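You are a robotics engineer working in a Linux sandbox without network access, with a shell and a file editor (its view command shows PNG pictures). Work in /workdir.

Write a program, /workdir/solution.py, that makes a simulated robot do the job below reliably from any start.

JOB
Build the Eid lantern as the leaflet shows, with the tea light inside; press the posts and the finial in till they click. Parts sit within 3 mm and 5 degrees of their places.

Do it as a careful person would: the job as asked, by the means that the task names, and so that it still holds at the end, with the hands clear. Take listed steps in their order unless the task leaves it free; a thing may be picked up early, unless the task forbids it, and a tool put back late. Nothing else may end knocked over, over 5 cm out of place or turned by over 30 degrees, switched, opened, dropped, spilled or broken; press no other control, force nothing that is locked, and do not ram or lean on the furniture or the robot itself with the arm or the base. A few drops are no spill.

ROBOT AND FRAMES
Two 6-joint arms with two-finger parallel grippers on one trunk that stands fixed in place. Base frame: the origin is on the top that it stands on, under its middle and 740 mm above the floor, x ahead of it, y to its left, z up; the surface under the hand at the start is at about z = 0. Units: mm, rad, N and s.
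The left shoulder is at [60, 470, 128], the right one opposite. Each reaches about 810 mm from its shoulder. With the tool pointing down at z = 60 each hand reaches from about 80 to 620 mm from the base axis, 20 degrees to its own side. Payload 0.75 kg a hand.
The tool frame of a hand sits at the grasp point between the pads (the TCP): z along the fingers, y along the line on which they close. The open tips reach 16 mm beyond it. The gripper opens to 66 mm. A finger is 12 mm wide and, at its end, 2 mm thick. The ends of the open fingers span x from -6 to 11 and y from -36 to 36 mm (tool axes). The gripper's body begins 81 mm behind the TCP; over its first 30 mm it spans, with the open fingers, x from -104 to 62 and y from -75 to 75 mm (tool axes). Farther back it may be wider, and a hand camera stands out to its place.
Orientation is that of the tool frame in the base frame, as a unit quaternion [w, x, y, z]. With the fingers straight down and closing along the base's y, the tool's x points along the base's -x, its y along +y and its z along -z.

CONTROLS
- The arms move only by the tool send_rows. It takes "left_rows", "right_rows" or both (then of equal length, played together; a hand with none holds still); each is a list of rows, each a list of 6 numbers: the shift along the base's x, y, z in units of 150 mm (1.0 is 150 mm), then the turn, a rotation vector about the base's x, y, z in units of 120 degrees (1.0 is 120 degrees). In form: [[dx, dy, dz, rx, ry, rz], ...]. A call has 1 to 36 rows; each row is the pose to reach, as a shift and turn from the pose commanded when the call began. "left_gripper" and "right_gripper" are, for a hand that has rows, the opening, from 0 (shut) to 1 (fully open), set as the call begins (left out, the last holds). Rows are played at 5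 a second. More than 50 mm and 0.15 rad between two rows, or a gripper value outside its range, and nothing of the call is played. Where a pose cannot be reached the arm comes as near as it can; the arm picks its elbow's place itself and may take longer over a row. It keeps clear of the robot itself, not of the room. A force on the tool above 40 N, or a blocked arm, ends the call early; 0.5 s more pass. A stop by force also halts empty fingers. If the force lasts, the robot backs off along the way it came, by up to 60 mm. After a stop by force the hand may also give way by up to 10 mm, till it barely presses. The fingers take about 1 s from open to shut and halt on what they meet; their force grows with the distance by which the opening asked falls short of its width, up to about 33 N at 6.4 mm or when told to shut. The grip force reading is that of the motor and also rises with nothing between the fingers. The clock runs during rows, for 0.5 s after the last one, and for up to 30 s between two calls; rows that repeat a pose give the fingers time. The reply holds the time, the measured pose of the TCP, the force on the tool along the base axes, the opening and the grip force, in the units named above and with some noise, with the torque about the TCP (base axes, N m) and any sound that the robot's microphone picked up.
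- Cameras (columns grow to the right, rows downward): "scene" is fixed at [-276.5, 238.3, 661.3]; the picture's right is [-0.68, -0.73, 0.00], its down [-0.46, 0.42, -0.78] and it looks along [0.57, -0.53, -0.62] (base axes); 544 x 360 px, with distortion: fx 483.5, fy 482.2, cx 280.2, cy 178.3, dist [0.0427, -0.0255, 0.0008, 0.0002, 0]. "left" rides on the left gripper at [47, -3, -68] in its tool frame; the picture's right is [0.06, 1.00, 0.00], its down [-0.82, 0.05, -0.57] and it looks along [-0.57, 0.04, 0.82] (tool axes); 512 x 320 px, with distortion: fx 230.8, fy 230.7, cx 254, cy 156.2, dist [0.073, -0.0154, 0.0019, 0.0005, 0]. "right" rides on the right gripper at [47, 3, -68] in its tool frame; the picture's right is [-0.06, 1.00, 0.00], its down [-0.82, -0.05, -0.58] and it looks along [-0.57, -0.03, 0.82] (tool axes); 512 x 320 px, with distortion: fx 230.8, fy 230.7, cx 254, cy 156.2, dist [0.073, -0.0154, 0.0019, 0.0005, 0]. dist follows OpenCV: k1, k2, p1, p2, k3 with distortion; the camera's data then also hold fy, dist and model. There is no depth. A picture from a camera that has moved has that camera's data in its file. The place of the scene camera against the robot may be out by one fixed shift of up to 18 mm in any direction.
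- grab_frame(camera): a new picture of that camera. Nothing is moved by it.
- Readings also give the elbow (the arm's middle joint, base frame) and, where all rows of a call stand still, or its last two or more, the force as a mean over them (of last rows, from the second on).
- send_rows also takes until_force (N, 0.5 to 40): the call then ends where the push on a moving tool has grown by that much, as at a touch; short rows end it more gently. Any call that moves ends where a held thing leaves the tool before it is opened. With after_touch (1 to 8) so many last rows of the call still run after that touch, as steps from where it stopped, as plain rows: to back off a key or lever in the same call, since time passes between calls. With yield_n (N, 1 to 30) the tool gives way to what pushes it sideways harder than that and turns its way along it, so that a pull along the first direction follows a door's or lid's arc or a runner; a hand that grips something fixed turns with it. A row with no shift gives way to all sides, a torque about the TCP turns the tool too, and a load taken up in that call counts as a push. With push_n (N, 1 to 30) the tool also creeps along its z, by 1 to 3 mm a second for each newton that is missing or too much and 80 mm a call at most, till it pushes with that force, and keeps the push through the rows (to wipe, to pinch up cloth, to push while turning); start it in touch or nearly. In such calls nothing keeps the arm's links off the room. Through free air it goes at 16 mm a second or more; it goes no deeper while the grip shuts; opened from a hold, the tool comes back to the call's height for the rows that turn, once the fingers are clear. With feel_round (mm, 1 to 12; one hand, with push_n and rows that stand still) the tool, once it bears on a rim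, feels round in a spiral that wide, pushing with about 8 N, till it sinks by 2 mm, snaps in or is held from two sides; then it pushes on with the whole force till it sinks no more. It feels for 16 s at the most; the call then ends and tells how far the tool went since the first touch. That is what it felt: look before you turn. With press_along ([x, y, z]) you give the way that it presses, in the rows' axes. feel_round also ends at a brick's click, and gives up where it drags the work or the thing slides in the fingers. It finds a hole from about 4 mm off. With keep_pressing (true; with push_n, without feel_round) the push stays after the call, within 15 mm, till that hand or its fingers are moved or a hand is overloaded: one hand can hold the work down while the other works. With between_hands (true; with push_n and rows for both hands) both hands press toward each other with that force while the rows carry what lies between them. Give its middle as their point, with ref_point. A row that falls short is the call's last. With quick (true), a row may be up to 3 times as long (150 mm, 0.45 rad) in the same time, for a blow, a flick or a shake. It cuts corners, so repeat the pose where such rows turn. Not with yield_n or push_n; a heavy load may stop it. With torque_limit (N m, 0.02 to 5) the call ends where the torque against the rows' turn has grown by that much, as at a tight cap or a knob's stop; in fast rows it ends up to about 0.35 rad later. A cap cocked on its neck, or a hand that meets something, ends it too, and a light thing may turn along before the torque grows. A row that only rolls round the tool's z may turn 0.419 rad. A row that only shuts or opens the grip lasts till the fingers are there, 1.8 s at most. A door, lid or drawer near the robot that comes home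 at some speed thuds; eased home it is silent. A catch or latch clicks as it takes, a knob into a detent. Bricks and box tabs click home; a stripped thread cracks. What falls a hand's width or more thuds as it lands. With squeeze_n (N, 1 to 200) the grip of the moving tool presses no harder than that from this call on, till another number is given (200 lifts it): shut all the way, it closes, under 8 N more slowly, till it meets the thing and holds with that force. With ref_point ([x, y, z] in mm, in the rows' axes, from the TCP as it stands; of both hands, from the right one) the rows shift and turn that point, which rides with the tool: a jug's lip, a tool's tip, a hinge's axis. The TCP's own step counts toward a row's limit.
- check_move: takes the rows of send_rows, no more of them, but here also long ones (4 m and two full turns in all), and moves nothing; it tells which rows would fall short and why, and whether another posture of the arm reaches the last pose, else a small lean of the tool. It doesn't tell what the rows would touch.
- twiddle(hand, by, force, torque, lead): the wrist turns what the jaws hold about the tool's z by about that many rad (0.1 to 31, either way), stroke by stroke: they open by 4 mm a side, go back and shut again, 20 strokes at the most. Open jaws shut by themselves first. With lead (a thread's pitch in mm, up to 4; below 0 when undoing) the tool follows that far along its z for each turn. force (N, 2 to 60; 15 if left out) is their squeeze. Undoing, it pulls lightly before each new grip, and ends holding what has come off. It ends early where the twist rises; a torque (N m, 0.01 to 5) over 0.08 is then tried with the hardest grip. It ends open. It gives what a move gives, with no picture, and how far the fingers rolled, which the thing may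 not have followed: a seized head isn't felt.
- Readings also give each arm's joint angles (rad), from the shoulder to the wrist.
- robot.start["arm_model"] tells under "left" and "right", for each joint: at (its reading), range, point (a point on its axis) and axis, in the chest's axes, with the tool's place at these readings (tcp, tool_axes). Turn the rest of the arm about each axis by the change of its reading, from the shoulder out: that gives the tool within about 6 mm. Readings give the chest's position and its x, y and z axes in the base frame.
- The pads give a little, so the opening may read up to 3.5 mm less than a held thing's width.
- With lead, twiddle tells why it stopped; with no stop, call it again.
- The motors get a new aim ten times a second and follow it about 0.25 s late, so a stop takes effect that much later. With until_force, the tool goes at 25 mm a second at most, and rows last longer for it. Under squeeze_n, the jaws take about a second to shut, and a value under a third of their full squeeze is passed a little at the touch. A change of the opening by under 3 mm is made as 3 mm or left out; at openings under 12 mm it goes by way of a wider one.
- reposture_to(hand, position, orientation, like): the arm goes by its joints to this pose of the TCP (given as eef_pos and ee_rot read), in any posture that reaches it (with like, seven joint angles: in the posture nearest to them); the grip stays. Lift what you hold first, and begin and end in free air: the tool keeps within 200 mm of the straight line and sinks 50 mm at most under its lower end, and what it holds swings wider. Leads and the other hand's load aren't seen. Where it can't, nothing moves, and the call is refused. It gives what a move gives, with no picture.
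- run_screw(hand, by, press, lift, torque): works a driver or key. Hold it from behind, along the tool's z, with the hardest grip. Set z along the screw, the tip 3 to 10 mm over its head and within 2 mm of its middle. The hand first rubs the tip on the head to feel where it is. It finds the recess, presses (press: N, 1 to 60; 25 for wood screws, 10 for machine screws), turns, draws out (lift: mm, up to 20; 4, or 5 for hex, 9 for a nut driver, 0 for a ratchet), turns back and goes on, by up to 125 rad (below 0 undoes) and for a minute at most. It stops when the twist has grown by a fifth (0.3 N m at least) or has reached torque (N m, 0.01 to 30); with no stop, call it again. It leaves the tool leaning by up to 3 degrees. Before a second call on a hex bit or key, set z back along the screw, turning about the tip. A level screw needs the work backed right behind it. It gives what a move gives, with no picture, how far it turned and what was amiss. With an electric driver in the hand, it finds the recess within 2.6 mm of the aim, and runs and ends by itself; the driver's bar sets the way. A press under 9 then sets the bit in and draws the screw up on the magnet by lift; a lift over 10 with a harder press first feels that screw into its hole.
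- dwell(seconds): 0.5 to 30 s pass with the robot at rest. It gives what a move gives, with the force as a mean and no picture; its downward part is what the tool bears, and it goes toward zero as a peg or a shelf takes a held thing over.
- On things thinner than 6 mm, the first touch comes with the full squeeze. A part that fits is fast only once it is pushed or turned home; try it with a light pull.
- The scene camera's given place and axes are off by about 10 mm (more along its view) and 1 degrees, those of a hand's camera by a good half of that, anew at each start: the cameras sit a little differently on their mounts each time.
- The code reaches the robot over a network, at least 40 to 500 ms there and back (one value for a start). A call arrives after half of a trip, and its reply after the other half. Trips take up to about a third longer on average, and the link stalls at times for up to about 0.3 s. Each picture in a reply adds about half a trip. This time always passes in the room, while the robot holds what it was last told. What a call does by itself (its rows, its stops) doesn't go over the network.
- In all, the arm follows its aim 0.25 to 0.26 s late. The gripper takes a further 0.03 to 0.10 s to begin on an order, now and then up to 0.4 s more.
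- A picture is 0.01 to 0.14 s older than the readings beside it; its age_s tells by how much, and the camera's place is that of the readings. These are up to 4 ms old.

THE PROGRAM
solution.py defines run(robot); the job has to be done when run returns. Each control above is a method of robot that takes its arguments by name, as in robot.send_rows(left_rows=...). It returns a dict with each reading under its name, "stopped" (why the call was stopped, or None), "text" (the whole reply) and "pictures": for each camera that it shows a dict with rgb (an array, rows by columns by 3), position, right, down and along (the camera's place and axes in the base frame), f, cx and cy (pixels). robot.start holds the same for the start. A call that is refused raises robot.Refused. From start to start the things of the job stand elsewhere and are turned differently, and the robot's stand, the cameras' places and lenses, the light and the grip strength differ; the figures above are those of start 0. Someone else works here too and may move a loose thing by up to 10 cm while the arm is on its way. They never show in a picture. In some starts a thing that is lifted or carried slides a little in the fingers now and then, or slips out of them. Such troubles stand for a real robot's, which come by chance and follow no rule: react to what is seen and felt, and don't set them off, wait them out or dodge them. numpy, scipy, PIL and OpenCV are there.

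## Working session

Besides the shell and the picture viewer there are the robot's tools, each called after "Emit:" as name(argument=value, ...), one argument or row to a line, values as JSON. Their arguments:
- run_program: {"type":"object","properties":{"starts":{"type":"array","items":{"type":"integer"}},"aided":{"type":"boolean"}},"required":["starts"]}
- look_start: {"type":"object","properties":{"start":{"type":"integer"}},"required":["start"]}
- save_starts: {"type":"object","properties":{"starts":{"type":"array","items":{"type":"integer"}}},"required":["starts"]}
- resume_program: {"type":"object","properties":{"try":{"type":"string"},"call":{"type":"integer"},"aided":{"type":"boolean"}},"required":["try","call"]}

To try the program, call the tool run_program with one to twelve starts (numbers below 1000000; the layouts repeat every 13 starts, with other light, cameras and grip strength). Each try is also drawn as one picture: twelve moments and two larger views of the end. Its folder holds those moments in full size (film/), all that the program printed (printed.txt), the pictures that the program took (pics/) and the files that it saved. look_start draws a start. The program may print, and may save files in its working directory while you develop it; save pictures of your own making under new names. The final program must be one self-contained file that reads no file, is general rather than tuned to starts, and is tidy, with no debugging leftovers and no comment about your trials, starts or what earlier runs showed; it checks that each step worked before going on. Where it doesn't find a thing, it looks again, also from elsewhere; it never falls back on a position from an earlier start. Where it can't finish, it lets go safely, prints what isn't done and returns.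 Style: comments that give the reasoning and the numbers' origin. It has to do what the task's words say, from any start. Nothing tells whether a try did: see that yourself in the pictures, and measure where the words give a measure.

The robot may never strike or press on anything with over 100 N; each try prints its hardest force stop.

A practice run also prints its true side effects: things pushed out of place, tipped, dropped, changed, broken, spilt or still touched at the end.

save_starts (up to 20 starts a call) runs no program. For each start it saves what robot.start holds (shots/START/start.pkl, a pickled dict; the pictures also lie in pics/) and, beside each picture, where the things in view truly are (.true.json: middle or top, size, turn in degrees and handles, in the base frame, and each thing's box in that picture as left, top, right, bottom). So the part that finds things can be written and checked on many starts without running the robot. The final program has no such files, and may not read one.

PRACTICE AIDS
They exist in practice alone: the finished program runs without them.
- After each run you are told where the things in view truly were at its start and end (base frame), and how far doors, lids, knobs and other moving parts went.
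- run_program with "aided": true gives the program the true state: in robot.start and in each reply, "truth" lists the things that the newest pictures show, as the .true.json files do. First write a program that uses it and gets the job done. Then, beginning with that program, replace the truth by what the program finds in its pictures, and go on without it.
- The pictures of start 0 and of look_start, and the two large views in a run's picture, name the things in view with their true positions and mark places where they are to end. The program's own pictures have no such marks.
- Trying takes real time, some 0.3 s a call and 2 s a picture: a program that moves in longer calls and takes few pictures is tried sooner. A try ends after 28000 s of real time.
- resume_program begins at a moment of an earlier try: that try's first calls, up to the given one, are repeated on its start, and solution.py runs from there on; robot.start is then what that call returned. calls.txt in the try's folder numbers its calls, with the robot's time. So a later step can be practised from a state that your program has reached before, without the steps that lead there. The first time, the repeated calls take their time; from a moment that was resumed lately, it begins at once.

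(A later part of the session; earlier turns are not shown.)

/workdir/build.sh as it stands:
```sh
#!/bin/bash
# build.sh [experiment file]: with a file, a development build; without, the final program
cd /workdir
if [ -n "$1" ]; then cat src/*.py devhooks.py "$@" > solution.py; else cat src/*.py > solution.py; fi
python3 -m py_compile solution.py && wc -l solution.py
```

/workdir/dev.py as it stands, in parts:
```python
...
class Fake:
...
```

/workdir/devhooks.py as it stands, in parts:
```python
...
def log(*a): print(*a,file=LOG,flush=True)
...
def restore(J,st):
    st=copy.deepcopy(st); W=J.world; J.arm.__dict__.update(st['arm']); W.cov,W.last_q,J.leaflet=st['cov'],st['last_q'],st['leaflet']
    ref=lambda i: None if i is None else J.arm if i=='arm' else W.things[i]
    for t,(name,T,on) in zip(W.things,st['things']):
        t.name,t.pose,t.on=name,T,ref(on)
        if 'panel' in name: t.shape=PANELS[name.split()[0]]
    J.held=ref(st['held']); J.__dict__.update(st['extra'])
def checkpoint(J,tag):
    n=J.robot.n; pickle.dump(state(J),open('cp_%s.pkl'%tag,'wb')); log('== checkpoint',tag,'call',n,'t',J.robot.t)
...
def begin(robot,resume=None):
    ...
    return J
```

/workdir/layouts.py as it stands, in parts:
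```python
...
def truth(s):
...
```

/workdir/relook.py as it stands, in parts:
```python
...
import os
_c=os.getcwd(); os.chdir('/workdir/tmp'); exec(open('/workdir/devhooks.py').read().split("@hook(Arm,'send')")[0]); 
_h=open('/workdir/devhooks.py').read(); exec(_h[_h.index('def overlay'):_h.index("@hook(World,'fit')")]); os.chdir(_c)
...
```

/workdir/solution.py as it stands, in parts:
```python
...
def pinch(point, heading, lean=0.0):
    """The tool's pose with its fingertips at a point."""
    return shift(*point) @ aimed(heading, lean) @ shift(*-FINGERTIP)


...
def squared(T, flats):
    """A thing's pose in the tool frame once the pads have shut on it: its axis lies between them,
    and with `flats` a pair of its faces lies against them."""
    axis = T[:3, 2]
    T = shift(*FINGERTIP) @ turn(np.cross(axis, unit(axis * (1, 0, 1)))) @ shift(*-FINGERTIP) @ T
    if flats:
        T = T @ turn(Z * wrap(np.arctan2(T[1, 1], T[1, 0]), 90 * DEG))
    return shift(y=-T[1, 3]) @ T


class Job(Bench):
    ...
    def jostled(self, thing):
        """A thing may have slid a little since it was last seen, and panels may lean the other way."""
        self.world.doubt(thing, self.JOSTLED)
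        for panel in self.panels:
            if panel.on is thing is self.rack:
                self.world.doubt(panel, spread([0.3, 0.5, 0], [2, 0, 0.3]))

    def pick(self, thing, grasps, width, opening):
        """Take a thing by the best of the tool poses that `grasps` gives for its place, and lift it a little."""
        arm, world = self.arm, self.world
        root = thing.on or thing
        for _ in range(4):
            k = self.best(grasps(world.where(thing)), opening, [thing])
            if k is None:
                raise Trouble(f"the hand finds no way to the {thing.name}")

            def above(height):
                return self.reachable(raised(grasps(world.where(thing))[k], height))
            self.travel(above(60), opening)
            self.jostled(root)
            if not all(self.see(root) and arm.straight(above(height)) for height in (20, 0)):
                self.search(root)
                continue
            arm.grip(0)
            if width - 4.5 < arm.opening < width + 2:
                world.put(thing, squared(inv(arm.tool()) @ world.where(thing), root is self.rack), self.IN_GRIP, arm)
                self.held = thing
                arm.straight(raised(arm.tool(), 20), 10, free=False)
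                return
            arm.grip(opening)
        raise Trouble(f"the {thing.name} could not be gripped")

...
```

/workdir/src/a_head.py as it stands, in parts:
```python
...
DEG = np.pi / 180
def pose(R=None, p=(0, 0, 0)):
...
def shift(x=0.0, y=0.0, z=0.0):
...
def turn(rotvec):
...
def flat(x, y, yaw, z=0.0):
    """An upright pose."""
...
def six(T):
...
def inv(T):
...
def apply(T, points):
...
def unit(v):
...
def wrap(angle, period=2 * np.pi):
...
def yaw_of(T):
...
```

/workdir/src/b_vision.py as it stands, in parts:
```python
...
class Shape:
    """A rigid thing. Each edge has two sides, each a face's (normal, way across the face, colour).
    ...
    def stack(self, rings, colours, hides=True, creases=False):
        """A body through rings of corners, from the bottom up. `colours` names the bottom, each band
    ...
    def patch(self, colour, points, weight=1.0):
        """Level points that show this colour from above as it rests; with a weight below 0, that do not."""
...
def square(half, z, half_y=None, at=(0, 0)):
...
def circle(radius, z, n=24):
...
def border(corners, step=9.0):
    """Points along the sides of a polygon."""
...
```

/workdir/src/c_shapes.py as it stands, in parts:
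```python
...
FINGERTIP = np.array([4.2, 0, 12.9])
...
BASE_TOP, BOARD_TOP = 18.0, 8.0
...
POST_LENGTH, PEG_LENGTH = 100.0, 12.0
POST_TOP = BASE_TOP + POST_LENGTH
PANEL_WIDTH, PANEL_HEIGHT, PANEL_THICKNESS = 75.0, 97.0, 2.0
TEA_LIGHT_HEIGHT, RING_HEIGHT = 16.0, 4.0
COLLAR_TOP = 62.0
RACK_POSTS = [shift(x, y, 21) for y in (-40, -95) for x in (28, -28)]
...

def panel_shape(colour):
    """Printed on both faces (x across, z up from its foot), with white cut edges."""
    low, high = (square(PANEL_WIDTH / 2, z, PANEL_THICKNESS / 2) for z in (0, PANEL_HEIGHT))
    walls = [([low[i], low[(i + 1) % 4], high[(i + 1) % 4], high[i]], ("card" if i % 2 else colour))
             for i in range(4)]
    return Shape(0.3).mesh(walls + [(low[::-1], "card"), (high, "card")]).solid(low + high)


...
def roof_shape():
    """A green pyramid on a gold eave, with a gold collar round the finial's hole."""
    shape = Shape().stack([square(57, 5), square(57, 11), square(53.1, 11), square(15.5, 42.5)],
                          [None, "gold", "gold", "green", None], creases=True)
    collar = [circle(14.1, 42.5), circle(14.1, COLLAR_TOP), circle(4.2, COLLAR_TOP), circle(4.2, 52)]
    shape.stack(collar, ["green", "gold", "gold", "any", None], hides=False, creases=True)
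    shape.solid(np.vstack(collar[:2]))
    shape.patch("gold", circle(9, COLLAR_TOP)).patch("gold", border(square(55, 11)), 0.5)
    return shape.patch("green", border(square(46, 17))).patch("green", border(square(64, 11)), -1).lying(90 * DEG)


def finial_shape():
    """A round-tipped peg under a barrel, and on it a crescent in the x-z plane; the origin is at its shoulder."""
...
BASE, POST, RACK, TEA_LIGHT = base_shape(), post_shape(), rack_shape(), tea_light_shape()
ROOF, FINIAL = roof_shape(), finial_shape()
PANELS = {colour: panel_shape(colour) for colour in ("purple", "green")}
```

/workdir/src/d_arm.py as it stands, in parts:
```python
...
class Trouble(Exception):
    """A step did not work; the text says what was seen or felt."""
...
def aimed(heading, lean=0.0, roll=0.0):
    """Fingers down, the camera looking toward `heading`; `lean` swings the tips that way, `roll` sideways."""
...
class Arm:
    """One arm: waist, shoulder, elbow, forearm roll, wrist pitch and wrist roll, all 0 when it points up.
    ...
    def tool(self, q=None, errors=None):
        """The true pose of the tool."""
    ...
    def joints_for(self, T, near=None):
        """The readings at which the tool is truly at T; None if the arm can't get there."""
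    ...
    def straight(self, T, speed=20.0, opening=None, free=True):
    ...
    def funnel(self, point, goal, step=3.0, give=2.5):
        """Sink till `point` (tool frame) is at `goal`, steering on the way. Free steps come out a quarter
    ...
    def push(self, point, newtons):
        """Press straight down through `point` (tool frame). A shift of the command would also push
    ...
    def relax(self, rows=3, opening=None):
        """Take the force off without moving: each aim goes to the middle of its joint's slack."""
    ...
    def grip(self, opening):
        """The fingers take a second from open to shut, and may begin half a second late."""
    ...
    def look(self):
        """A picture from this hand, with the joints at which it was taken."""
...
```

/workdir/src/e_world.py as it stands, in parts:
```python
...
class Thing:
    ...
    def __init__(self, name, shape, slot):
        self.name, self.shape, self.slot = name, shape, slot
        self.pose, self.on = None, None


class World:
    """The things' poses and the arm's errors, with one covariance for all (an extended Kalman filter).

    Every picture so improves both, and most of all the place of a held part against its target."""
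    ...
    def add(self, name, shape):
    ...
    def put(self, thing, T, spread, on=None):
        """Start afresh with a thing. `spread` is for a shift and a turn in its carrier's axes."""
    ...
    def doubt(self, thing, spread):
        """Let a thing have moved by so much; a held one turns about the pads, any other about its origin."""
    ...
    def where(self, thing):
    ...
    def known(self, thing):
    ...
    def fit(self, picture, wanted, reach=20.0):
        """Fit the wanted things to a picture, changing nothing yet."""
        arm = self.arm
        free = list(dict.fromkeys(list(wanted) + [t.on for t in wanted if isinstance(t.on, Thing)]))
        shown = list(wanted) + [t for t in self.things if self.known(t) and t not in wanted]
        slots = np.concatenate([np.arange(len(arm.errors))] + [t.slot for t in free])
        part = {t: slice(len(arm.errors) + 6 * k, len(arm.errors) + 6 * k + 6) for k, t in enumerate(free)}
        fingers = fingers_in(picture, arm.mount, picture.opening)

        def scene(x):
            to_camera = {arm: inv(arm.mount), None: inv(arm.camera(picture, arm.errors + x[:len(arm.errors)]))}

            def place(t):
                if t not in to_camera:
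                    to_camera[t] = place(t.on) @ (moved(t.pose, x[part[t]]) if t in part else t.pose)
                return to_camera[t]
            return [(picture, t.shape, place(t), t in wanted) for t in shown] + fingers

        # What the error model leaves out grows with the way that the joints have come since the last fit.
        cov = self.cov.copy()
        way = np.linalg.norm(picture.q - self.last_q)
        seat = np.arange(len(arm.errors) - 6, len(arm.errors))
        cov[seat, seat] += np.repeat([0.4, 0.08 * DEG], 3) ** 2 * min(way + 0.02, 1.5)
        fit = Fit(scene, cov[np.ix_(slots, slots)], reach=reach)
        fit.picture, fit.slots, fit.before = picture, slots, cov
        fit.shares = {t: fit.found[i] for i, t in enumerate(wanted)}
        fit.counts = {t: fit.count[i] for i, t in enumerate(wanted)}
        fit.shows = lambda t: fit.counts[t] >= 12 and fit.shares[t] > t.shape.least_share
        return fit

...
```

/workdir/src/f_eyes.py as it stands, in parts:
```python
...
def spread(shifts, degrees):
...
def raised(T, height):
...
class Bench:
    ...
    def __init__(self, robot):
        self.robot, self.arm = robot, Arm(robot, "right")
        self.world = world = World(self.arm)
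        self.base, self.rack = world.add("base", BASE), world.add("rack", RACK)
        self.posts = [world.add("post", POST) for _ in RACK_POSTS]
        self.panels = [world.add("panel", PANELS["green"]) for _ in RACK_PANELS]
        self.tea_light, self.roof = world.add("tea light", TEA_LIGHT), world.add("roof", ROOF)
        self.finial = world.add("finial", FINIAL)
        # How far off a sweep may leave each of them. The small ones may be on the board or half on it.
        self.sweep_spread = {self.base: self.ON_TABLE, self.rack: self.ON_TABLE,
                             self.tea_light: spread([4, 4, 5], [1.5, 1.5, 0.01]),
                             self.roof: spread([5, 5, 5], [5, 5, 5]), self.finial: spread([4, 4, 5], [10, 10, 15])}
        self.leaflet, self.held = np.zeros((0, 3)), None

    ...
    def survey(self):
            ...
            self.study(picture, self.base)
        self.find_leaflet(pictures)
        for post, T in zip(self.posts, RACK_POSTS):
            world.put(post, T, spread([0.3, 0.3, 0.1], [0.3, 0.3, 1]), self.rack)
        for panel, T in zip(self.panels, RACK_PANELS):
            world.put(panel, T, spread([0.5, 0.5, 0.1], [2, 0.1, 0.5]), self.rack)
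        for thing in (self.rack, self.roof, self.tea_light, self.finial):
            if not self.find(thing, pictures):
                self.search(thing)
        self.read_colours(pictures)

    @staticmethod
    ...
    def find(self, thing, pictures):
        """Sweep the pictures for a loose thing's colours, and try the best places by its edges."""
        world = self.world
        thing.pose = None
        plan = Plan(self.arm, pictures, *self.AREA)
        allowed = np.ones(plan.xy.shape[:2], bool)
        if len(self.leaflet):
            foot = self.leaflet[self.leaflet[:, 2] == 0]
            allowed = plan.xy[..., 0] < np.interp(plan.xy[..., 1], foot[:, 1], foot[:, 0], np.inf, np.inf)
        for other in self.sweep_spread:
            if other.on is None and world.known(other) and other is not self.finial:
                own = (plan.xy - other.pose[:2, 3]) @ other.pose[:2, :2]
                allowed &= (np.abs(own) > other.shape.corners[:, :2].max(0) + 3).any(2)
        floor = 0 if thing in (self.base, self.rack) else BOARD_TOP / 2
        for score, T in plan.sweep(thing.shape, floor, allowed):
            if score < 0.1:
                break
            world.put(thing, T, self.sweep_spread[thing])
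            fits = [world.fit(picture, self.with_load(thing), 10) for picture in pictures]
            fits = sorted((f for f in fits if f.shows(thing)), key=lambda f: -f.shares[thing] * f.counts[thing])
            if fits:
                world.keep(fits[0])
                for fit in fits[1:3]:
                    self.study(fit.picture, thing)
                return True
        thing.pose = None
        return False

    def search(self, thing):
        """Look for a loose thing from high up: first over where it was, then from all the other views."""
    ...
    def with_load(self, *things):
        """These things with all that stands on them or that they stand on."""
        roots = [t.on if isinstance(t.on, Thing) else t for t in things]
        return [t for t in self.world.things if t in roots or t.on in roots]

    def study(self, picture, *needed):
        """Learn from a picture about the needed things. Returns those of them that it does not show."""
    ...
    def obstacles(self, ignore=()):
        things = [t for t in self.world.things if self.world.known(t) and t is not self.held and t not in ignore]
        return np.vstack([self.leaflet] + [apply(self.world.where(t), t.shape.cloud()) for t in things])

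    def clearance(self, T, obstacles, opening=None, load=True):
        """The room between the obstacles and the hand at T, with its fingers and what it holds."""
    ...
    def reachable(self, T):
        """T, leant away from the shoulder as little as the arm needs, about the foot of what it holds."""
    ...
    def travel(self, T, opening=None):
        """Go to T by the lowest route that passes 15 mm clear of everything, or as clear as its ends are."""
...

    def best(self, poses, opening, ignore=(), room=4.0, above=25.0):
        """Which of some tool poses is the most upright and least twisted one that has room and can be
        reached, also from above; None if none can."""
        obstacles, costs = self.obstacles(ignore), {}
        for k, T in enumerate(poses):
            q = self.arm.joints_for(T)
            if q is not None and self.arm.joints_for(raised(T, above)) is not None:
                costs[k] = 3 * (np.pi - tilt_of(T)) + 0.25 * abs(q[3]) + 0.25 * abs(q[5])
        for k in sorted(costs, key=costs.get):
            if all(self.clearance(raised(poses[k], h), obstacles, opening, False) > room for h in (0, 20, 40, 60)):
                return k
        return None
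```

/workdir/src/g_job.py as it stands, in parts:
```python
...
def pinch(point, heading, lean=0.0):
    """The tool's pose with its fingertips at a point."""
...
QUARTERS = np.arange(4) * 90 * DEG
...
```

```bash
cd /workdir && cat > t7.py <<'EOF'
from dev import *
from layouts import truth
R=Arm(Fake(0),'right')
for s in range(13):
    T=truth(s); b=[t for t in T if t['name']=='lantern base'][0]
    B=flat(*b['centre'][:2],b['yaw']*DEG,175+9.5)
    radial=np.arctan2(*(B[:2,3]-R.shoulder[:2])[::-1])
    o=[]
    for a in QUARTERS:
        h=wrap(yaw_of(B)+a)
        row='%4d:'%(wrap(h+np.pi-radial)/DEG)
        for al in (35,):
            U=pinch(B[:3,3],h,-(90-al)*DEG)
            qs=[R.joints_for(raised(U,z),np.array([0,0,0,0,1.,0])) for z in (0,35)]
            row+=' none          ' if any(q is None for q in qs) else ' %5.2f %5.2f %5.2f'%tuple(qs[0][3:])
        o.append(row)
    print(s,' | '.join(sorted(o,key=lambda r:int(r[:4]))))
print('pick feasibility by heading (rel radial), lean 25/35')
for r in (150,250,350,450,520):
  for al in (25,35):
    print(r,al,''.join('.' if R.joints_for(pinch((60+r,-470,6),h*DEG,al*DEG),np.array([0,0,0,0,1.,0])) is None else '#' for h in range(-180,180,5)))
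EOF
python3 t7.py
```

```text
0 -157: none           |  -67: -0.99  1.38 -1.27 |   22:  1.13  0.57  1.68 |  112: none          
1 -179: none           |  -89: -0.87  1.71 -1.10 |    0: none           |   90:  0.86  1.73  1.10
2 -142: none           |  -52: -1.05  1.19 -1.28 |   37:  1.12  0.94  1.43 |  127: none          
3 -133: none           |  -43: -1.10  0.97 -1.45 |   46:  1.08  1.04  1.42 |  136: none          
4 -144: none           |  -54: -1.04  1.24 -1.24 |   35:  1.12  0.92  1.44 |  125: none          
5 -148: none           |  -58: -1.03  1.27 -1.25 |   31:  1.14  0.80  1.51 |  121: none          
6 -141: none           |  -51: -1.07  1.15 -1.31 |   38:  1.12  0.93  1.43 |  128: none          
7 -164: none           |  -74: -0.93  1.51 -1.13 |   15:  1.05  0.45  1.85 |  105:  0.76  1.90  0.95
8 -150: none           |  -60: -1.00  1.35 -1.17 |   29:  1.11  0.87  1.52 |  119:  0.62  2.02  0.75
9 -122: none           |  -32: -1.14  0.81 -1.50 |   57:  1.03  1.25  1.26 |  147: none          
10 -143: none           |  -53: -1.05  1.17 -1.32 |   36:  1.13  0.86  1.48 |  126: none          
11 -129: none           |  -39: -1.12  0.94 -1.43 |   50:  1.07  1.12  1.33 |  140: none          
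12 -147: none           |  -57: -1.03  1.27 -1.23 |   32:  1.13  0.87  1.48 |  122: none          
pick feasibility by heading (rel radial), lean 25/35
150 25 .....###############################################################....
150 35 ......########################.............########################.....
250 25 ....#################################################################...
250 35 ....#################################################################...
350 25 ...###################################################################..
350 35 ....#################################################################...
450 25 ...###################################################################..
450 35 ...###################################################################..
520 25 ........#########################################################.......
520 35 ............#################################################...........
```

```bash
cd /workdir && cut -c1-200 runs/014_start0/log.txt | sed 's/base [0-9.\/]* //; s/post [0-9.\/]* //g' | grep -v "look rack" | sed -n '9,52p'; grep -A14 "travel   held" runs/015_start0/log.txt | cut -c1-200 | sed 's/post [0-9.\/]* //g'| tail -18
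```

```text
 13   32.4 travel   tool [168.9   1.7 165.6] F [0.4 1.7 0.3] o36.0  right joints allow a turn about the tool's z of: [3.142, -2.793]
 15   35.0 straight tool [168.2   2.6 136. ] F [0.3 1.  1.6] o36.0  right joints allow a turn about the tool's z of: [3.142, -2.793]
 17   37.2 straight tool [166.3   3.1 115.3] F [0.5 1.3 1. ] o36.0  right joints allow a turn about the tool's z of: [3.142, -2.793]
 18   39.6 grip     tool [166.1   3.3 114.8] F [ 0.2 -0.2  2.9] o15.1  right joints allow a turn about the tool's z of: [3.142, -2.793]
 19   41.0 straight held [ 64.57 223.25  39.87] [-0.37 -0.39 15.39] F [-0.2  0.2 -1.8] o15.1  right joints allow a turn about the tool's z of: [3.142, -2.793]
 20   46.0 travel   held [43.05 39.65 56.28] [ 0.18  0.29 -0.26] F [ 0.4 -0.4  1.1] o15.1  right joints allow a turn about the tool's z of: [3.316, -2.793]
 21   look s2.7  grip [ 0.74 -1.3  -0.32  0.91  0.42 -0.02] -> held [42.43 38.7  56.  ] [ 1.1  -0.12 -0.21]
 22   48.0 straight held [43.48 44.43 40.12] [-0.25 -0.01  0.27] F [-0.5  0.   0.6] o15.1  right joints allow a turn about the tool's z of: [3.316, -2.618]
 23   look s2.5  grip [ 0.03 -0.03 -0.03  0.02  0.01  0.04] -> held [43.18 44.42 39.57] [-0.26  0.08  0.23]
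 24   49.7 inch     held [41.85 41.82 36.3 ] [-0.25  0.01  0.11] F [0.3 0.7 0.5] o15.1  right joints allow a turn about the tool's z of: [3.316, -2.618]
 25   50.9 inch     held [41.69 41.64 33.6 ] [-0.24  0.01  0.08] F [0.  1.7 0.3] o15.1  right joints allow a turn about the tool's z of: [3.316, -2.618]
 26   52.1 inch     held [42.49 41.63 30.7 ] [-0.26  0.16  0.05] F [0.2 0.  1.1] o15.1  right joints allow a turn about the tool's z of: [3.316, -2.618]
 27   53.3 inch     held [41.23 41.92 26.71] [-0.3  -0.09  0.02] F [-0.7  1.1  3.4] o15.1  right joints allow a turn about the tool's z of: [3.316, -2.618]
 28   54.5 inch     held [41.29 41.93 25.22] [-0.39 -0.03  0.01] F [-0.1 -0.8  1.8] o15.1  right joints allow a turn about the tool's z of: [3.316, -2.618]
 29   55.7 inch     held [41.75 42.08 24.02] [-0.39 -0.03 -0.  ] F [-0.1  0.4  1.6] o15.1  right joints allow a turn about the tool's z of: [3.316, -2.793]
 30   57.3 push     held [40.34 42.27 19.24] [-0.39 -0.45 -0.03] F [1.6 1.6 6.1] o15.1  right joints allow a turn about the tool's z of: [3.316, -2.618]
 31   59.0 push     held [40.34 42.75 17.77] [-0.55 -0.47 -0.04] F [ 1.5  2.5 17.4] o15.1  right joints allow a turn about the tool's z of: [3.316, -2.618] heard: snap
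 32   60.6 push     held [40.67 42.91 17.67] [-0.58 -0.31 -0.05] F [ 1.6 -0.1 26.4] o15.1  right joints allow a turn about the tool's z of: [3.316, -2.618]
 33   62.2 push     held [40.63 43.01 17.16] [-0.58 -0.32 -0.12] F [ 1.7  1.8 30.9] o15.1  right joints allow a turn about the tool's z of: [3.316, -2.618]
 34   63.6 relax    tool [328.8 -79.1 110.6] F [-1.2 -0.6 -1.9] o15.1  right joints allow a turn about the tool's z of: [3.316, -2.618]
 35   65.6 grip     tool [328.6 -78.7 110.8] F [-0.4 -0.2 -0.4] o36.2  right joints allow a turn about the tool's z of: [3.316, -2.618]
 36   67.0 straight tool [327.9 -78.5 148.6] F [-0.6  1.  -1.1] o36.2  right joints allow a turn about the tool's z of: [3.316, -2.618]
 37   69.5 travel   tool [169.8  58.  171.8] F [-1.  -5.7 -1.9] o36.2  right joints allow a turn about the tool's z of: [3.142, -2.793]
 39   71.9 straight tool [168.5  57.2 135.1] F [0.8 6.1 0.7] o36.2  right joints allow a turn about the tool's z of: [3.142, -2.793]
 41   74.2 straight tool [170.5  58.8 112.1] F [-0.2  1.   0.8] o36.2  right joints allow a turn about the tool's z of: [3.142, -2.793]
 42   76.9 grip     tool [171.1  58.  107.4] F [-0.   1.2  1.4] o15.1  right joints allow a turn about the tool's z of: [3.142, -2.793]
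 43   78.3 straight held [118.24 235.09  39.54] [-0.16 -0.49 15.41] F [-1.6 -4.6 -1.9] o15.1  right joints allow a turn about the tool's z of: [3.142, -2.793]
 44   83.7 travel   held [ 43.   -42.06  55.34] [ 0.02  0.17 -0.03] F [ 3.6  3.6 -0.5] o15.1  right joints allow a turn about the tool's z of: [3.491, -2.618]
 45   look s3.0  grip [ 0.52  0.61 -0.21 -0.44  0.43  0.07] -> held [ 42.97 -41.95  54.7 ] [-0.41 -0.17 -0.22]
 46   86.0 straight held [ 42.99 -42.24  39.85] [ 0.09 -0.19 -0.07] F [ 4.   4.1 -0.4] o15.1  right joints allow a turn about the tool's z of: [3.491, -2.618]
 47   look s1.1  grip [ 0.1   0.03 -0.03 -0.01  0.04  0.  ] -> held [ 42.84 -42.22  39.84] [ 0.07 -0.1  -0.08]
 48   87.7 inch     held [ 42.42 -41.9   37.35] [ 0.1  -0.22 -0.1 ] F [2.3 3.1 0.4] o15.1  right joints allow a turn about the tool's z of: [3.491, -2.618]
 49   89.0 inch     held [ 42.97 -42.14  35.74] [ 0.14  0.04 -0.03] F [3.  1.9 0.1] o15.1  right joints allow a turn about the tool's z of: [3.491, -2.618]
 50   90.2 inch     held [ 42.54 -41.56  31.43] [ 0.14  0.03 -0.08] F [ 2.9  3.6 -0.3] o15.1  right joints allow a turn about the tool's z of: [3.491, -2.618]
 51   91.4 inch     held [ 41.52 -41.3   27.7 ] [ 0.24 -0.04  0.04] F [ 2.9  3.1 -0.4] o15.1  right joints allow a turn about the tool's z of: [3.491, -2.618]
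 52   92.6 inch     held [ 42.29 -41.52  27.81] [0.22 0.12 0.04] F [1.5 2.4 0.6] o15.1  right joints allow a turn about the tool's z of: [3.491, -2.618]
 53   93.8 inch     held [ 41.83 -42.01  26.6 ] [0.22 0.13 0.03] F [2.  1.4 3.3] o15.1  right joints allow a turn about the tool's z of: [3.491, -2.618]
 54   95.0 inch     held [ 41.97 -42.12  26.49] [0.29 0.22 0.02] F [-0.2  1.3  6.4] o15.1  right joints allow a turn about the tool's z of: [3.491, -2.618]
 55   96.3 inch     held [ 42.5  -42.34  26.45] [ 0.46  0.65 -0.1 ] F [0.9 1.5 6.7] o15.1  right joints allow a turn about the tool's z of: [3.491, -2.618]
 56   97.9 push     held [ 40.2  -41.08  18.73] [ 0.03 -0.16 -0.04] F [1.4 1.4 6. ] o15.1  right joints allow a turn about the tool's z of: [3.491, -2.618]
 57   99.5 push     held [ 40.72 -41.5   17.63] [ 0.    0.   -0.05] F [ 2.6  0.7 17.6] o15.1  right joints allow a turn about the tool's z of: [3.491, -2.618] heard: snap
 58  101.1 push     held [ 41.11 -41.54  17.43] [-0.02  0.16 -0.06] F [ 3.   1.5 29.1] o15.1  right joints allow a turn about the tool's z of: [3.491, -2.618]
 59  102.7 push     held [ 41.49 -41.75  17.12] [ 0.04  0.25 -0.23] F [ 2.1  0.9 31.1] o15.1  right joints allow a turn about the tool's z of: [3.491, -2.618]
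 60  104.3 relax    tool [ 407.6 -107.   103.5] F [ 0.8  0.8 -0.9] o15.1  right joints allow a turn about the tool's z of: [3.491, -2.618]
  8  198.9 travel   held [-0.08 -0.59 45.92] [ 0.1   0.14 -0.05] F [-0.5 -0.7  0.6] o35.5  
  9   look base 0.96/128 tea li 0.78/150 s1.3  grip [ 0.13  0.04 -0.9  -0.13  0.78 -0.03] -> held [ 0.27 -0.83 46.82] [0.16 0.83 0.15]
 10  201.2 straight held [ 0.37 -0.2  30.59] [ 0.15  0.22 -0.12] F [0.8 0.6 0.4] o35.5  
 11   look base 0.92/147 tea li 0.85/153 s3.7  grip [ 0.07  0.01 -0.18 -0.01 -0.17 -0.02] -> held [ 0.22  0.16 30.82] [ 0.14  0.01 -0.2 ]
 12  203.1 inch     held [-0.3   0.28 29.26] [ 0.19 -0.03 -0.24] F [-1.2 -0.6  0.8] o35.5  
 13  204.3 inch     held [-0.28  0.03 27.64] [ 0.09  0.04 -0.26] F [ 0.3 -0.5  1.2] o35.5  
 14  205.6 inch     held [ 0.23 -0.05 26.05] [ 0.11 -0.12 -0.27] F [-0.3  0.8  2.3] o35.5  
 15  206.8 inch     held [-0.2   0.19 23.74] [ 0.1  -0.11 -0.29] F [-0.3 -0.2  1.2] o35.5  
 16  208.0 inch     held [ 0.05 -0.01 21.86] [ 0.16 -0.02 -0.3 ] F [0.2 0.5 1.1] o35.5  
 17  209.2 inch     held [ 0.22  0.02 19.36] [ 0.15 -0.01 -0.32] F [0.7 0.7 0.8] o35.5  
 18  210.4 inch     held [ 0.12 -0.03 18.36] [ 0.15 -0.01 -0.33] F [0.5 0.2 4. ] o35.5  
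 19  212.0 push     held [ 0.12 -0.04 18.06] [ 0.15 -0.01 -0.33] F [0.9 0.9 9. ] o35.5  
 20   look base 0.86/146 tea li 0.72/150 s1.9  grip [-0.04 -0.    0.09  0.01  0.02 -0.01] -> held [ 0.33 -0.21 17.98] [ 0.11 -0.07 -0.34]
 21  214.0 relax    tool [ 351.7 -136.1   41.6] F [ 0.3 -0.5  3.1] o35.5  
 22  215.4 relax    tool [ 351.9 -136.    41.7] F [0.7 1.1 0.4] o45.6  
```

```bash
cd /workdir && python3 - <<'EOF'
p='src/c_shapes.py'; s=open(p).read()
s=s.replace('''def panel_shape(colour):''','''def board_shape():
    """The felt board on which the small parts came, with a wooden holder."""
    shape = Shape(0.4).stack([square(75, z, 115) for z in (0, BOARD_TOP)], [None, "wood", "felt"])
    shape.stack([square(17.5, z, at=(40, -85)) for z in (BOARD_TOP, 20)], ["wood"] * 3)
    shape.patch("felt", border(square(69, BOARD_TOP, 109))).patch("felt", border(square(83, 4, 123)), -1)
    return shape.patch("felt", border(square(10, 20, at=(40, -85))), -0.3)


def panel_shape(colour):''')
s=s.replace("[square(57, 5), square(57, 11), square(53.1, 11)","[square(57, 0), square(57, 11), square(53.1, 11)")
s=s.replace('''"""A green pyramid on a gold eave, with a gold collar round the finial's hole."""''','''"""A green pyramid with a gold collar round the finial's hole. Its gold eave fits over the posts
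    like a lid, with 1.5 mm of play."""''')
s=s.replace("COLLAR_TOP = 62.0","COLLAR_TOP, EAVE_DEPTH, FINIAL_PEG = 62.0, 5.0, 9.8")
s=s.replace("ROOF, FINIAL = roof_shape(), finial_shape()","BOARD, ROOF, FINIAL = board_shape(), roof_shape(), finial_shape()")
open(p,'w').write(s)
p='src/f_eyes.py'; s=open(p).read()
s=s.replace('''        self.finial = world.add("finial", FINIAL)''','''        self.finial, self.board = world.add("finial", FINIAL), world.add("board", BOARD)''')
s=s.replace("self.rack: self.ON_TABLE,\n","self.rack: self.ON_TABLE, self.board: self.ON_TABLE,\n")
s=s.replace('''                self.search(thing)
        self.read_colours''','''                self.search(thing)
        self.find(self.board, pictures)
        self.read_colours''')
s=s.replace('''        for other in self.sweep_spread:
            if other.on is None and world.known(other) and other is not self.finial:''','''        for other in (self.base, self.rack) + (() if thing is self.board else (self.roof, self.tea_light)):
            if other.on is None and world.known(other):''')
s=s.replace("floor = 0 if thing in (self.base, self.rack) else BOARD_TOP / 2","floor = 0 if self.sweep_spread[thing] is self.ON_TABLE else BOARD_TOP / 2")
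open(p,'w').write(s)
EOF
cat t4.py
```

```text
from dev import *
import time
ims=[]
for n in map(int,sys.argv[1:]):
    D=survey_data(n); D=[D[k] for k in (0,3,2,1,4)]+D[5:]
    B=Bench(Fake(n)); R=B.arm; it=iter(D); cur={}
    def follow(self,path,opening=None,free=True):
        if self.side=='right':
            d=next(it); cur['d']=d; R.read=d['read']; R.q=d['q']; R.opening=d['opening']
        return True
    Arm.follow=follow; Arm.wake=lambda s:None
    B.robot.grab_frame=lambda camera:{'pictures':{'right':cur['d']['data']}}
    def search(t): print('   SEARCH',t.name)
    B.search=search
    t0=time.time(); B.survey(); t1=time.time()-t0
    tr={}
    for d in D:
        for t in d['truth']: tr[(t['name'],tuple(t['centre']))]=t
    tr=list(tr.values())
    # align by base and rack
    a=np.array([B.base.pose[:2,3],B.rack.pose[:2,3]])-(60,-470); b=np.array([tpose(tr,'base')['centre'][:2],tpose(tr,'rack')['centre'][:2]])-(60,-470)
    ang=np.mean(np.arctan2(b[:,1],b[:,0])-np.arctan2(a[:,1],a[:,0])); G=shift(60,-470)@turn(Z*ang)@shift(-60,470)
    o=[]
    for t,nm,c in ((B.base,'base',11),(B.rack,'rack',11),(B.tea_light,'tea',18),(B.roof,'roof',31),(B.finial,'finial',14)):
        if t.pose is None: continue
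        tt=tpose(tr,nm); T=G@t.pose
        e=np.round(apply(T,[0,0,c])-tt['centre']).astype(int)
        if nm=='finial': o.append('fin %s %.0f up%.0f roll%.0f'%(e,wrap(np.arctan2(T[1,2],T[0,2])-(tt['yaw']-90)*DEG)/DEG,T[2,2]/DEG,T[2,0]/DEG))
        elif nm=='roof': o.append('roof %s %.0f t%.0f/%d'%(e,wrap(yaw_of(T)-tt['yaw']*DEG,np.pi/2)/DEG,tilt_of(T)/DEG,tt['tilt']))
        else: o.append('%s %s'%(nm,e))
    lf=apply(G,B.leaflet[B.leaflet[:,2]==0]); tl=tpose(tr,'leaflet')['centre']
    print(n,*o,''.join(p.name[0] for p in B.panels),'leaf %.0f %.0f %.0f'%(lf[:,0].mean()-tl[0]+96,lf[0,1]-tl[1],lf[-1,1]-tl[1]),'%.0fs'%t1)
```

```bash
cd /workdir && python3 - <<'EOF'
s=open('t4.py').read()
s=s.replace("(B.finial,'finial',14)):","(B.finial,'finial',14),(B.board,'board',10)):").replace("        else: o.append('%s %s'%(nm,e))","        elif nm=='board': o.append('board %s %.0f'%(e,wrap(yaw_of(T)-tt['yaw']*DEG)/DEG))\n        else: o.append('%s %s'%(nm,e))")
open('t4.py','w').write(s)
EOF
(python3 t4.py 1 2 3 4 5 6 > tmp/o1.txt 2>&1 &  python3 t4.py 7 8 9 10 11 12 > tmp/o2.txt 2>&1; wait); cat tmp/o1.txt tmp/o2.txt
```

```text
1 base [2 2 0] rack [2 2 0] tea [1 2 0] roof [ 2  2 -1] 1 t4/4 fin [2 2 0] 0 up7 roll-9 board [3 1 0] 0 pgpg leaf 5 -241 259 17s
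2 base [3 2 0] rack [1 2 0] tea [3 0 0] roof [5 2 0] 0 t0/0 fin [2 1 1] 0 up-4 roll-1 board [5 1 0] 0 pgpg leaf 5 -245 255 18s
3 base [8 7 0] rack [4 5 0] tea [13  3  1] roof [ 9  3 -1] 1 t4/4 fin [ 8  4 -2] 1 up-3 roll-5 board [11  4  0] 1 pgpg leaf 10 -239 261 17s
4 base [-2 -2  0] rack [-1 -2  0] tea [-4 -3  0] roof [-2 -3 -2] -1 t8/8 fin [-4 -3 -2] -1 up-2 roll6 board [-4 -3  0] -0 pgpg leaf -0 -214 207 17s
5 base [-1  0  0] rack [1 1 0] tea [ 1 -2 -1] roof [-4 -2  0] -1 t5/5 fin [-3  3  2] -0 up9 roll0 board [-3  0  0] -1 pgpg leaf 2 -234 266 16s
6 base [2 2 0] rack [0 1 0] tea [2 0 0] roof [ 4  1 -1] 0 t4/4 fin [3 2 1] 2 up4 roll6 board [4 2 0] -0 pgpg leaf 3 -239 241 16s
7 base [0 0 0] rack [0 0 0] tea [-1 -1 -1] roof [ 0 -1 -1] -0 t0/0 fin [-1  0  0] 1 up-0 roll-3 board [ 0 -1  0] -0 pgpg leaf 4 -245 235 17s
8 base [1 0 0] rack [0 0 0] tea [ 1  1 -1] roof [ 2  0 -1] 0 t5/4 fin [ 3  0 -1] -0 up-1 roll-12 board [ 2 -1  0] 0 pgpg leaf 4 -238 242 18s
9 base [1 2 0] rack [2 4 0] tea [-1  3  1] roof [-1  1  0] -0 t7/7 fin [-2  3  0] -1 up-3 roll-8 board [-1  2  0] -1 pgpg leaf 4 -239 261 18s
10 base [-2 -3  0] rack [-2 -2  0] tea [-3 -2  1] roof [-3 -2 -1] -0 t0/0 fin [-4 -4 -1] 1 up-3 roll-6 board [-3 -1  0] -1 pgpg leaf 1 -250 250 16s
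11 base [-3 -3  0] rack [-2 -2  0] tea [-4 -3  0] roof [-3 -1  0] -1 t1/0 fin [-5 -2  1] -0 up2 roll-9 board [-5 -3  0] -1 pgpg leaf -2 -243 237 17s
12 base [-2 -3  0] rack [-1 -2  0] tea [-2 -2 -2] roof [-3 -4  0] -0 t0/0 fin [ 0 -3 -4] 0 up-1 roll-12 board [-2 -3  0] -1 pgpg leaf 3 -254 246 17s
```

```bash
cd /workdir && cat > src/g_job.py <<'EOF'


# ---------------------------------------------------------------- grips

QUARTERS = np.arange(4) * 90 * DEG
HALVES = QUARTERS[::2]


def pinch(point, heading, lean=0.0):
    """The tool's pose with its fingertips at a point."""
    return shift(*point) @ aimed(heading, lean * DEG) @ shift(*-FINGERTIP)


def post_grips(T):
    return [T @ pinch((0, 0, POST_LENGTH - 21), heading, lean) for heading in QUARTERS for lean in range(0, 17, 4)]


def panel_grips(T):
    """It leans in its slot, and the fingers will set it upright. The camera has to see past its near
    edge; the more the hand must lean for reach, the nearer to that edge it grips."""
    T = flat(*T[:2, 3], yaw_of(T), T[2, 3])
    return [T @ turn(Z * a) @ pinch((22 - 0.7 * lean - PANEL_WIDTH / 2, 0, PANEL_HEIGHT - 14), 0, lean)
            for a in HALVES for lean in range(0, 21, 4)]


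def tea_light_grips(T, leans=(0,)):
    """High on its wall, so that the fingers stay clear of the ring, and the hand of the posts."""
    return [pinch(T[:3, 3] + (TEA_LIGHT_HEIGHT - 6) * Z, heading, lean) @ shift(x=1.5)
            for heading in np.arange(0, 360, 15) * DEG for lean in leans]


def roof_grips(T):
    return [T @ pinch((0, 0, COLLAR_TOP - 15), heading, lean) for heading in QUARTERS for lean in (0, 8, 16)]


def finial_grips(T, leans=(32, 40), ways=(np.pi,)):
    """By the barrel, with the tips 4 mm past its axis. It has to be stood up by a quarter turn, so the
    hand leans a third of that toward the peg, and will lean the rest the other way over the roof."""
    along = flat(*apply(T, (0, 0, 9.5))[:2], np.arctan2(T[1, 2], T[0, 2]), apply(T, (0, 0, 9.5))[2])
    return [along @ turn(X * roll * DEG) @ pinch((0, 0, 0), way, lean) @ shift(z=4)
            for way in ways for lean in leans for roll in (0, 14, -14)]


def squared(T, flats):
    """A thing's pose in the tool frame once the pads have shut on it: its axis lies between them,
    and with `flats` a pair of its faces lies against them."""
    axis = T[:3, 2]
    T = shift(*FINGERTIP) @ turn(np.cross(axis, unit(axis * (1, 0, 1)))) @ shift(*-FINGERTIP) @ T
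    if flats:
        T = T @ turn(Z * wrap(np.arctan2(T[1, 1], T[1, 0]), 90 * DEG))
    return shift(y=-T[1, 3]) @ T


# ---------------------------------------------------------------- the job

class Job(Bench):
    JOSTLED = spread([1.5, 1.5, 0], [0, 0, 0.8])
    IN_GRIP = spread([1, 0.5, 1], [1, 1.5, 0.5])
    CREEP = spread([0.3, 0.05, 0.5], [0.05, 0.3, 0.05])
    SLID = spread([3, 0.3, 4], [1, 8, 1])
    FAST = spread([0.1] * 3, [0.1, 0.1, 0.3])
    ROOF_SEAT = shift(z=POST_TOP - EAVE_DEPTH)

    def see(self, *things):
        """Learn from a new picture; whether it shows all these things."""
        picture = self.arm.look()
        if self.held:
            self.world.doubt(self.held, self.CREEP)
        missing = self.study(picture, *things)
        if self.held in missing:
            self.world.doubt(self.held, self.SLID)
            missing = self.study(picture, *things)
        self.missing = missing
        return not missing

    def jostled(self, thing):
        """A thing may have slid a little since it was last seen, and panels may lean the other way."""
        self.world.doubt(thing, self.JOSTLED)
        for panel in self.panels:
            if panel.on is thing is self.rack:
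                self.world.doubt(panel, spread([0.3, 0.5, 0], [2, 0, 0.3]))

    def pick(self, thing, grips, width, opening):
        """Take a thing by the best of the tool poses that `grips` gives for its place, and lift it a little."""
        arm, world = self.arm, self.world
        root = thing.on or thing
        for _ in range(4):
            k = self.best(grips(world.where(thing)), opening, [thing, self.board], self.holder())
            if k is None:
                raise Trouble(f"the hand finds no way to the {thing.name}")

            def above(height):
                return self.reachable(raised(grips(world.where(thing))[k], height))
            self.travel(above(60), opening)
            self.jostled(root)
            if not all(self.see(root) and arm.straight(above(height)) for height in (20, 0)):
                self.search(root)
                continue
            arm.grip(0)
            if width - 4.5 < arm.opening < width + 2:
                world.put(thing, squared(inv(arm.tool()) @ world.where(thing), root is self.rack), self.IN_GRIP, arm)
                self.held = thing
                arm.straight(self.reachable(raised(arm.tool(), 22)), 10, free=False)
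                return
            arm.grip(opening)
        raise Trouble(f"the {thing.name} could not be gripped")

    def holder(self):
        """The part of the board that stands up from it."""
        cloud = apply(self.board.pose, BOARD.cloud()) if self.world.known(self.board) else np.zeros((0, 3))
        return cloud[cloud[:, 2] > BOARD_TOP + 3]

    def let_go(self, place, on, opening, play):
        thing, self.held = self.held, None
        self.arm.relax(2)
        self.arm.grip(opening)
        self.world.put(thing, place, play, on)
        self.arm.straight(self.reachable(raised(self.arm.tool(), 45)))
        self.jostled(self.base)

    def enter(self, on, seat, turns, opening, rim, goal, newtons, looks=((0, 22), (0, 9)), ignore=()):
        """Carry the held part over its seat, look, and lower it to `goal` mm above the seat. It is in once it
        is clearly below `rim`, the height at which a miss leaves it. Returns the turn that was used."""
        arm, world, part = self.arm, self.world, self.held
        low = part.shape.corners[:, 2].min()

        def place(a, height):
            return world.where(on) @ seat @ flat(0, 0, a, height) @ inv(part.pose)
        for aside in (0, 0, 0.5, -0.5, 0, 1, -1):
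            k = self.best([place(a, rim) for a in turns], opening, ignore)
            if k is None:
                raise Trouble(f"the hand finds no way to bring the {part.name} to its place")
            for n, (y, height) in enumerate(looks):
                T = place(turns[k], rim + height) @ shift(y=y)
                self.travel(T) if n == 0 or y else arm.straight(T, 10)
                if n == 0:
                    self.jostled(self.base)
                if not self.see(on, part):
                    break
            else:
                if y:
                    arm.straight(place(turns[k], rim + height))
                    arm.straight(place(turns[k], rim + 10), 10)
                tip = apply(part.pose, (0, 0, low))
                arm.funnel(tip, apply(world.where(on) @ seat, (0, aside, goal + low)), 2.5)
                if newtons:
                    arm.push(tip, newtons)
                world.doubt(part, self.IN_GRIP)
                self.see(part) if y else self.see(on, part)
                if (inv(world.where(on) @ seat) @ world.where(part))[2, 3] < rim - min(3.5, 0.5 * (rim - goal)):
                    return turns[k]
                arm.relax(2)
                arm.straight(raised(arm.tool(), 15), 10, free=False)
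                continue
            if on in self.missing:
                self.search(self.base)
        raise Trouble(f"the {part.name} does not go into its place")

    def click(self, point, clicks):
        """Press ever harder till the microphone has heard more than so many clicks."""
        for newtons in (14, 20, 26, 32):
            if self.arm.clicks == clicks:
                self.arm.push(point, newtons)
        return self.arm.clicks > clicks

    def set_post(self, post, socket):
        self.pick(post, post_grips, 16, 36)
        clicks = self.arm.clicks
        self.enter(self.base, socket, QUARTERS, 36, PEG_LENGTH, 5, 8)
        if not self.click(post.pose[:3, 3], clicks):
            raise Trouble("the post does not click")
        self.let_go(socket, self.base, 36, self.FAST)

    def set_tea_light(self):
        light, seat = self.tea_light, shift(z=BASE_TOP)
        self.pick(light, tea_light_grips, 38, 62)
        # It is round, so it is counted as turned the way that the hand holds it.
        light.pose = light.pose @ turn(Z * -yaw_of(aimed(0) @ light.pose))
        self.enter(self.base, seat, QUARTERS, 44, RING_HEIGHT, 0, 4, ignore=self.posts)
        self.let_go(seat, self.base, 45, spread([1, 1, 2], [3, 3, 0.01]))
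        self.see(self.base, light)

    def set_panel(self, panel, side):
        arm, world = self.arm, self.world
        self.pick(panel, panel_grips, 2, 20)
        slot = turn(Z * side) @ shift(y=42, z=BASE_TOP)
        a = self.enter(self.base, slot, HALVES, 2, POST_LENGTH, POST_LENGTH - 8, 0)
        # It goes down till it stands, or till the fingers are about to meet a post.
        posts = np.vstack([apply(world.where(post), POST.cloud()) for post in self.posts])
        seated = world.where(self.base) @ slot @ turn(Z * a)
        lowest = next(h for h in range(0, 99, 2)
                      if self.clearance(raised(seated @ inv(panel.pose), h), posts, load=False) > 1)
        arm.funnel(panel.pose[:3, 3], apply(seated, (0, 0, lowest + 1)), 15, 6)
        self.let_go(slot, self.base, 16, spread([0.3, 0.3, 3], [0.2, 0.2, 0.2]))
        self.see(self.base, panel)

    def set_roof(self):
        """The roof hides the lantern from the hand's camera, so it is looked at from both sides."""
        roof = self.roof
        self.pick(roof, roof_grips, 28, 50)
        a = self.enter(self.base, self.ROOF_SEAT, QUARTERS, 50, EAVE_DEPTH, 0, 4, ((105, 25), (-105, 25)))
        self.let_go(self.ROOF_SEAT, self.base, 44, spread([1.5, 1.5, 2.5], [2, 2, 1.5]))
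        self.travel(self.arm.tool() @ shift(y=125))
        self.see(self.base, roof)

    def set_finial(self, purple):
        finial, roof = self.finial, self.roof
        self.pick(finial, finial_grips, 18, 27)
        self.world.doubt(finial, spread([0, 0, 0], [4, 1, 2]))
        clicks = self.arm.clicks
        seat = turn(Z * (purple + 90 * DEG)) @ shift(z=COLLAR_TOP)
        self.enter(roof, seat, HALVES, 20, FINIAL_PEG, 3, 5)
        if not self.click(finial.pose[:3, 3], clicks):
            raise Trouble("the finial does not click")
        self.let_go(seat, roof, 36, spread([0.3, 0.3, 2], [1, 1, 4]))
        self.see(roof, finial)

    def purple_side(self):
        """The hand will stand the finial up pointing square to the green panels, and its wrist can't
        do that along the line from the shoulder. So the purple panels are to face more nearly that way."""
        x, y, _ = abs(apply(inv(self.base.pose), self.arm.shoulder))
        return 0.0 if y > x else 90 * DEG
EOF
python3 - <<'EOF'
p='/workdir/src/f_eyes.py'; s=open(p).read()
s=s.replace('''    def best(self, poses, opening, ignore=(), room=4.0, above=25.0):''','''    def best(self, poses, opening, ignore=(), more=np.zeros((0, 3))):''')
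s=s.replace("obstacles, costs = self.obstacles(ignore), {}","obstacles, costs = np.vstack([self.obstacles(ignore), more]), {}")
s=s.replace("raised(T, above)","raised(T, 25)").replace("opening, False) > room for h","opening, False) > 4 for h")
s=s.replace("+ 0.25 * abs(q[3]) + 0.25 * abs(q[5])","+ 0.25 * abs(q[3]) + 0.25 * abs(q[5]) + 2 * (abs(q[4]) < 0.4)")
s=s.replace('''        return np.vstack([self.leaflet] + [apply''','''        column = np.vstack([circle(65, z) for z in range(0, 200, 20)]) + self.arm.shoulder * (1, 1, 0)
        return np.vstack([self.leaflet, column] + [apply''')
s=s.replace('''        roots = [t.on if isinstance(t.on, Thing) else t for t in things]
        return [t for t in self.world.things if t in roots or t.on in roots]''','''        return [t for t in self.world.things if t.root() in [thing.root() for thing in things]]''')
open(p,'w').write(s)
p='/workdir/src/e_world.py'; s=open(p).read()
s=s.replace('''        self.pose, self.on = None, None

''','''        self.pose, self.on = None, None

    def root(self):
        return self.on.root() if isinstance(self.on, Thing) else self

''')
s=s.replace("list(wanted) + [t.on for t in wanted if isinstance(t.on, Thing)]","list(wanted) + [t.root() for t in wanted]")
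open(p,'w').write(s)
EOF
cat > x_roof2.py <<'EOF'
def run(robot):
    J=begin(robot,'/workdir/runs/017_start0/cp_panels.pkl')
    J.arm.travel=None
    J.set_roof(); log('  seated',six(inv(J.ROOF_SEAT)@J.roof.pose)*[1,1,1,57.3,57.3,57.3])
    checkpoint(J,'roof')
    for r in (1,):
        print(J.best(finial_grips(J.world.where(J.finial)),27,[J.finial,J.board]))
EOF
python3 - <<'EOF'
p='/workdir/devhooks.py'; s=open(p).read()
s=s.replace("W.cov,W.last_q,J.leaflet=st['cov'],st['last_q'],st['leaflet']","W.cov,W.last_q,J.leaflet=np.pad(st['cov'],(0,len(W.cov)-len(st['cov']))),st['last_q'],st['leaflet']")
open(p,'w').write(s)
EOF
./build.sh x_roof2.py
```

```text
1545 solution.py
```

Emit:
resume_program(
  try="017_start0",
  call=281,
  aided=true,
)

```text
start 0: the program crashed; ended at 501 s after 29 calls; force stops 0; side effects: lantern roof is still touched; picture: runs/019_start0/film.png
truly, at the start (base frame, mm): lantern base middle [360.0, -145.0, 11.0], turned -20.0 degrees; green lantern panel middle [330.0, 8.0, 57.0], turned -94.0 degrees; purple lantern panel middle [296.0, 11.0, 57.0], turned -94.0 degrees; purple lantern panel middle [228.0, 16.0, 57.0], turned -94.0 degrees; green lantern panel middle [262.0, 14.0, 57.0], turned -94.0 degrees; battery tea light middle [132.0, -168.0, 18.0], turned -154.0 degrees; lantern roof middle [304.0, -445.0, 37.0], turned -145.0 degrees; lantern post middle [125.0, 53.0, 65.0], turned -94.0 degrees; lantern post middle [121.0, -3.0, 65.0], turned -94.0 degrees; lantern post middle [180.0, 48.0, 65.0], turned -94.0 degrees; lantern post middle [176.0, -8.0, 65.0], turned -94.0 degrees; crescent finial middle [378.0, -266.0, 9.0], turned 87.0 degrees; lantern parts rack middle [218.0, 17.0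, 11.0], turned -94.0 degrees; green t-shirt middle [254.0, 258.0, 23.0], its own corners (two of the hem, then the upper outer ends) [[165.0, 238.0, 2.0], [235.0, 179.0, 15.0], [309.0, 170.0, 11.0], [219.0, 359.0, 1.0]], the middle of its top edge [361.0, 225.0, 14.0], 24% lying open; lantern parts board middle [282.0, -347.0, 10.0], turned -95.0 degrees; lantern leaflet middle [569.0, -170.0, 133.0], turned -90.0 degrees
truly, at the end (base frame, mm): lantern base middle [358.0, -147.0, 11.0], turned -21.0 degrees; green lantern panel middle [372.0, -108.0, 67.0], turned 159.0 degrees; purple lantern panel middle [397.0, -163.0, 67.0], turned -110.0 degrees; purple lantern panel middle [318.0, -132.0, 67.0], turned -110.0 degrees; green lantern panel middle [343.0, -187.0, 67.0], turned 159.0 degrees; lantern roof middle [288.0, -548.0, 243.0], turned 179.0 degrees; lantern post middle [382.0, -201.0, 62.0], turned -110.0 degrees; lantern post middle [303.0, -172.0, 62.0], turned -111.0 degrees; lantern post middle [412.0, -123.0, 62.0], turned -110.0 degrees; lantern post middle [333.0, -93.0, 62.0], turned -111.0 degrees; crescent finial middle [378.0, -266.0, 9.0], turned 87.0 degrees; green t-shirt middle [254.0, 258.0, 23.0], its own corners (two of the hem, then the upper outer ends) [[165.0, 238.0, 2.0], [235.0, 179.0, 15.0], [309.0, 170.0, 11.0], [219.0, 359.0, 1.0]], the middle of its top edge [361.0, 225.0, 14.0], 24% lying open; lantern parts board middle [282.0, -347.0, 10.0], turned -95.0 degrees
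Traceback (most recent call last):
  File "solution.py", line 1542, in run
    J.set_roof(); log('  seated',six(inv(J.ROOF_SEAT)@J.roof.pose)*[1,1,1,57.3,57.3,57.3])
    ~~~~~~~~~~^^
  File "solution.py", line 1435, in set_roof
    a = self.enter(self.base, self.ROOF_SEAT, QUARTERS, 50, EAVE_DEPTH, 0, 4, ((105, 25), (-105, 25)))
  File "solution.py", line 1390, in enter
    self.search(self.base)
    ~~~~~~~~~~~^^^^^^^^^^^
  File "solution.py", line 1153, in search
    raise Trouble(f"the {thing.name} is nowhere to be seen")
<run_path>.Trouble: the base is nowhere to be seen
```

```bash
cd /workdir && cut -c1-220 runs/019_start0/log.txt | head -12; cp runs/019_start0/fit_009.jpg tmp/s.jpg; ls runs/019_start0/*.jpg | head -5
```

```text
  1  431.4 travel   tool [ 305.8 -436.1  125.5] F [2.5 1.4 0.5] o49.8  
  2   look roof 0.98/409 s2.4   -> tool [ 305.1 -436.2  125. ]
  3  433.5 straight tool [ 305.4 -438.6   87.3] F [ 0.  -0.5  0.1] o49.8  
  4   look roof 0.98/441 s2.2   -> tool [ 305.5 -438.3   87.3]
  5  435.5 straight tool [ 306.  -437.    65.7] F [ 0.4 -2.2  1.4] o49.8  
  6  437.5 relax    tool [ 305.7 -436.5   65.6] F [-0.1 -0.   0.2] o27.0  
  7  439.5 straight held [-295.27  -53.55   27.61] [  2.68  -3.97 -34.59] F [ 0.   0.7 -2.3] o27.0  
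  8  444.2 travel   held [ -0.81 105.85 141.25] [-0.1   0.11  0.02] F [-0.9 -2.7 -1.4] o27.0  
  9   look post 1.00/40 post 1.00/25 green  0.58/76 purple 1.00/73 green  0.94/52 roof 0.94/434 s2.1 MISSING ['base'] grip [ 0.43 -0.24 -0.29  0.19  0.02  0.37] -> held [ -1.38 106.18 142.27] [-0.33  0.14 -0.3 ]
 10  447.3 travel   tool [291.  -99.9 258.6] F [-3.4 -3.3 -3.1] o27.0  
 12  451.7 travel   tool [ 401.2 -118.9  239.1] F [-4.7 -4.3 -3.1] o27.0  
 14  456.5 travel   tool [ 270.5 -219.2  279.1] F [2.5 2.6 0.7] o27.0  
runs/019_start0/fit_002.jpg
runs/019_start0/fit_004.jpg
runs/019_start0/fit_009.jpg
```

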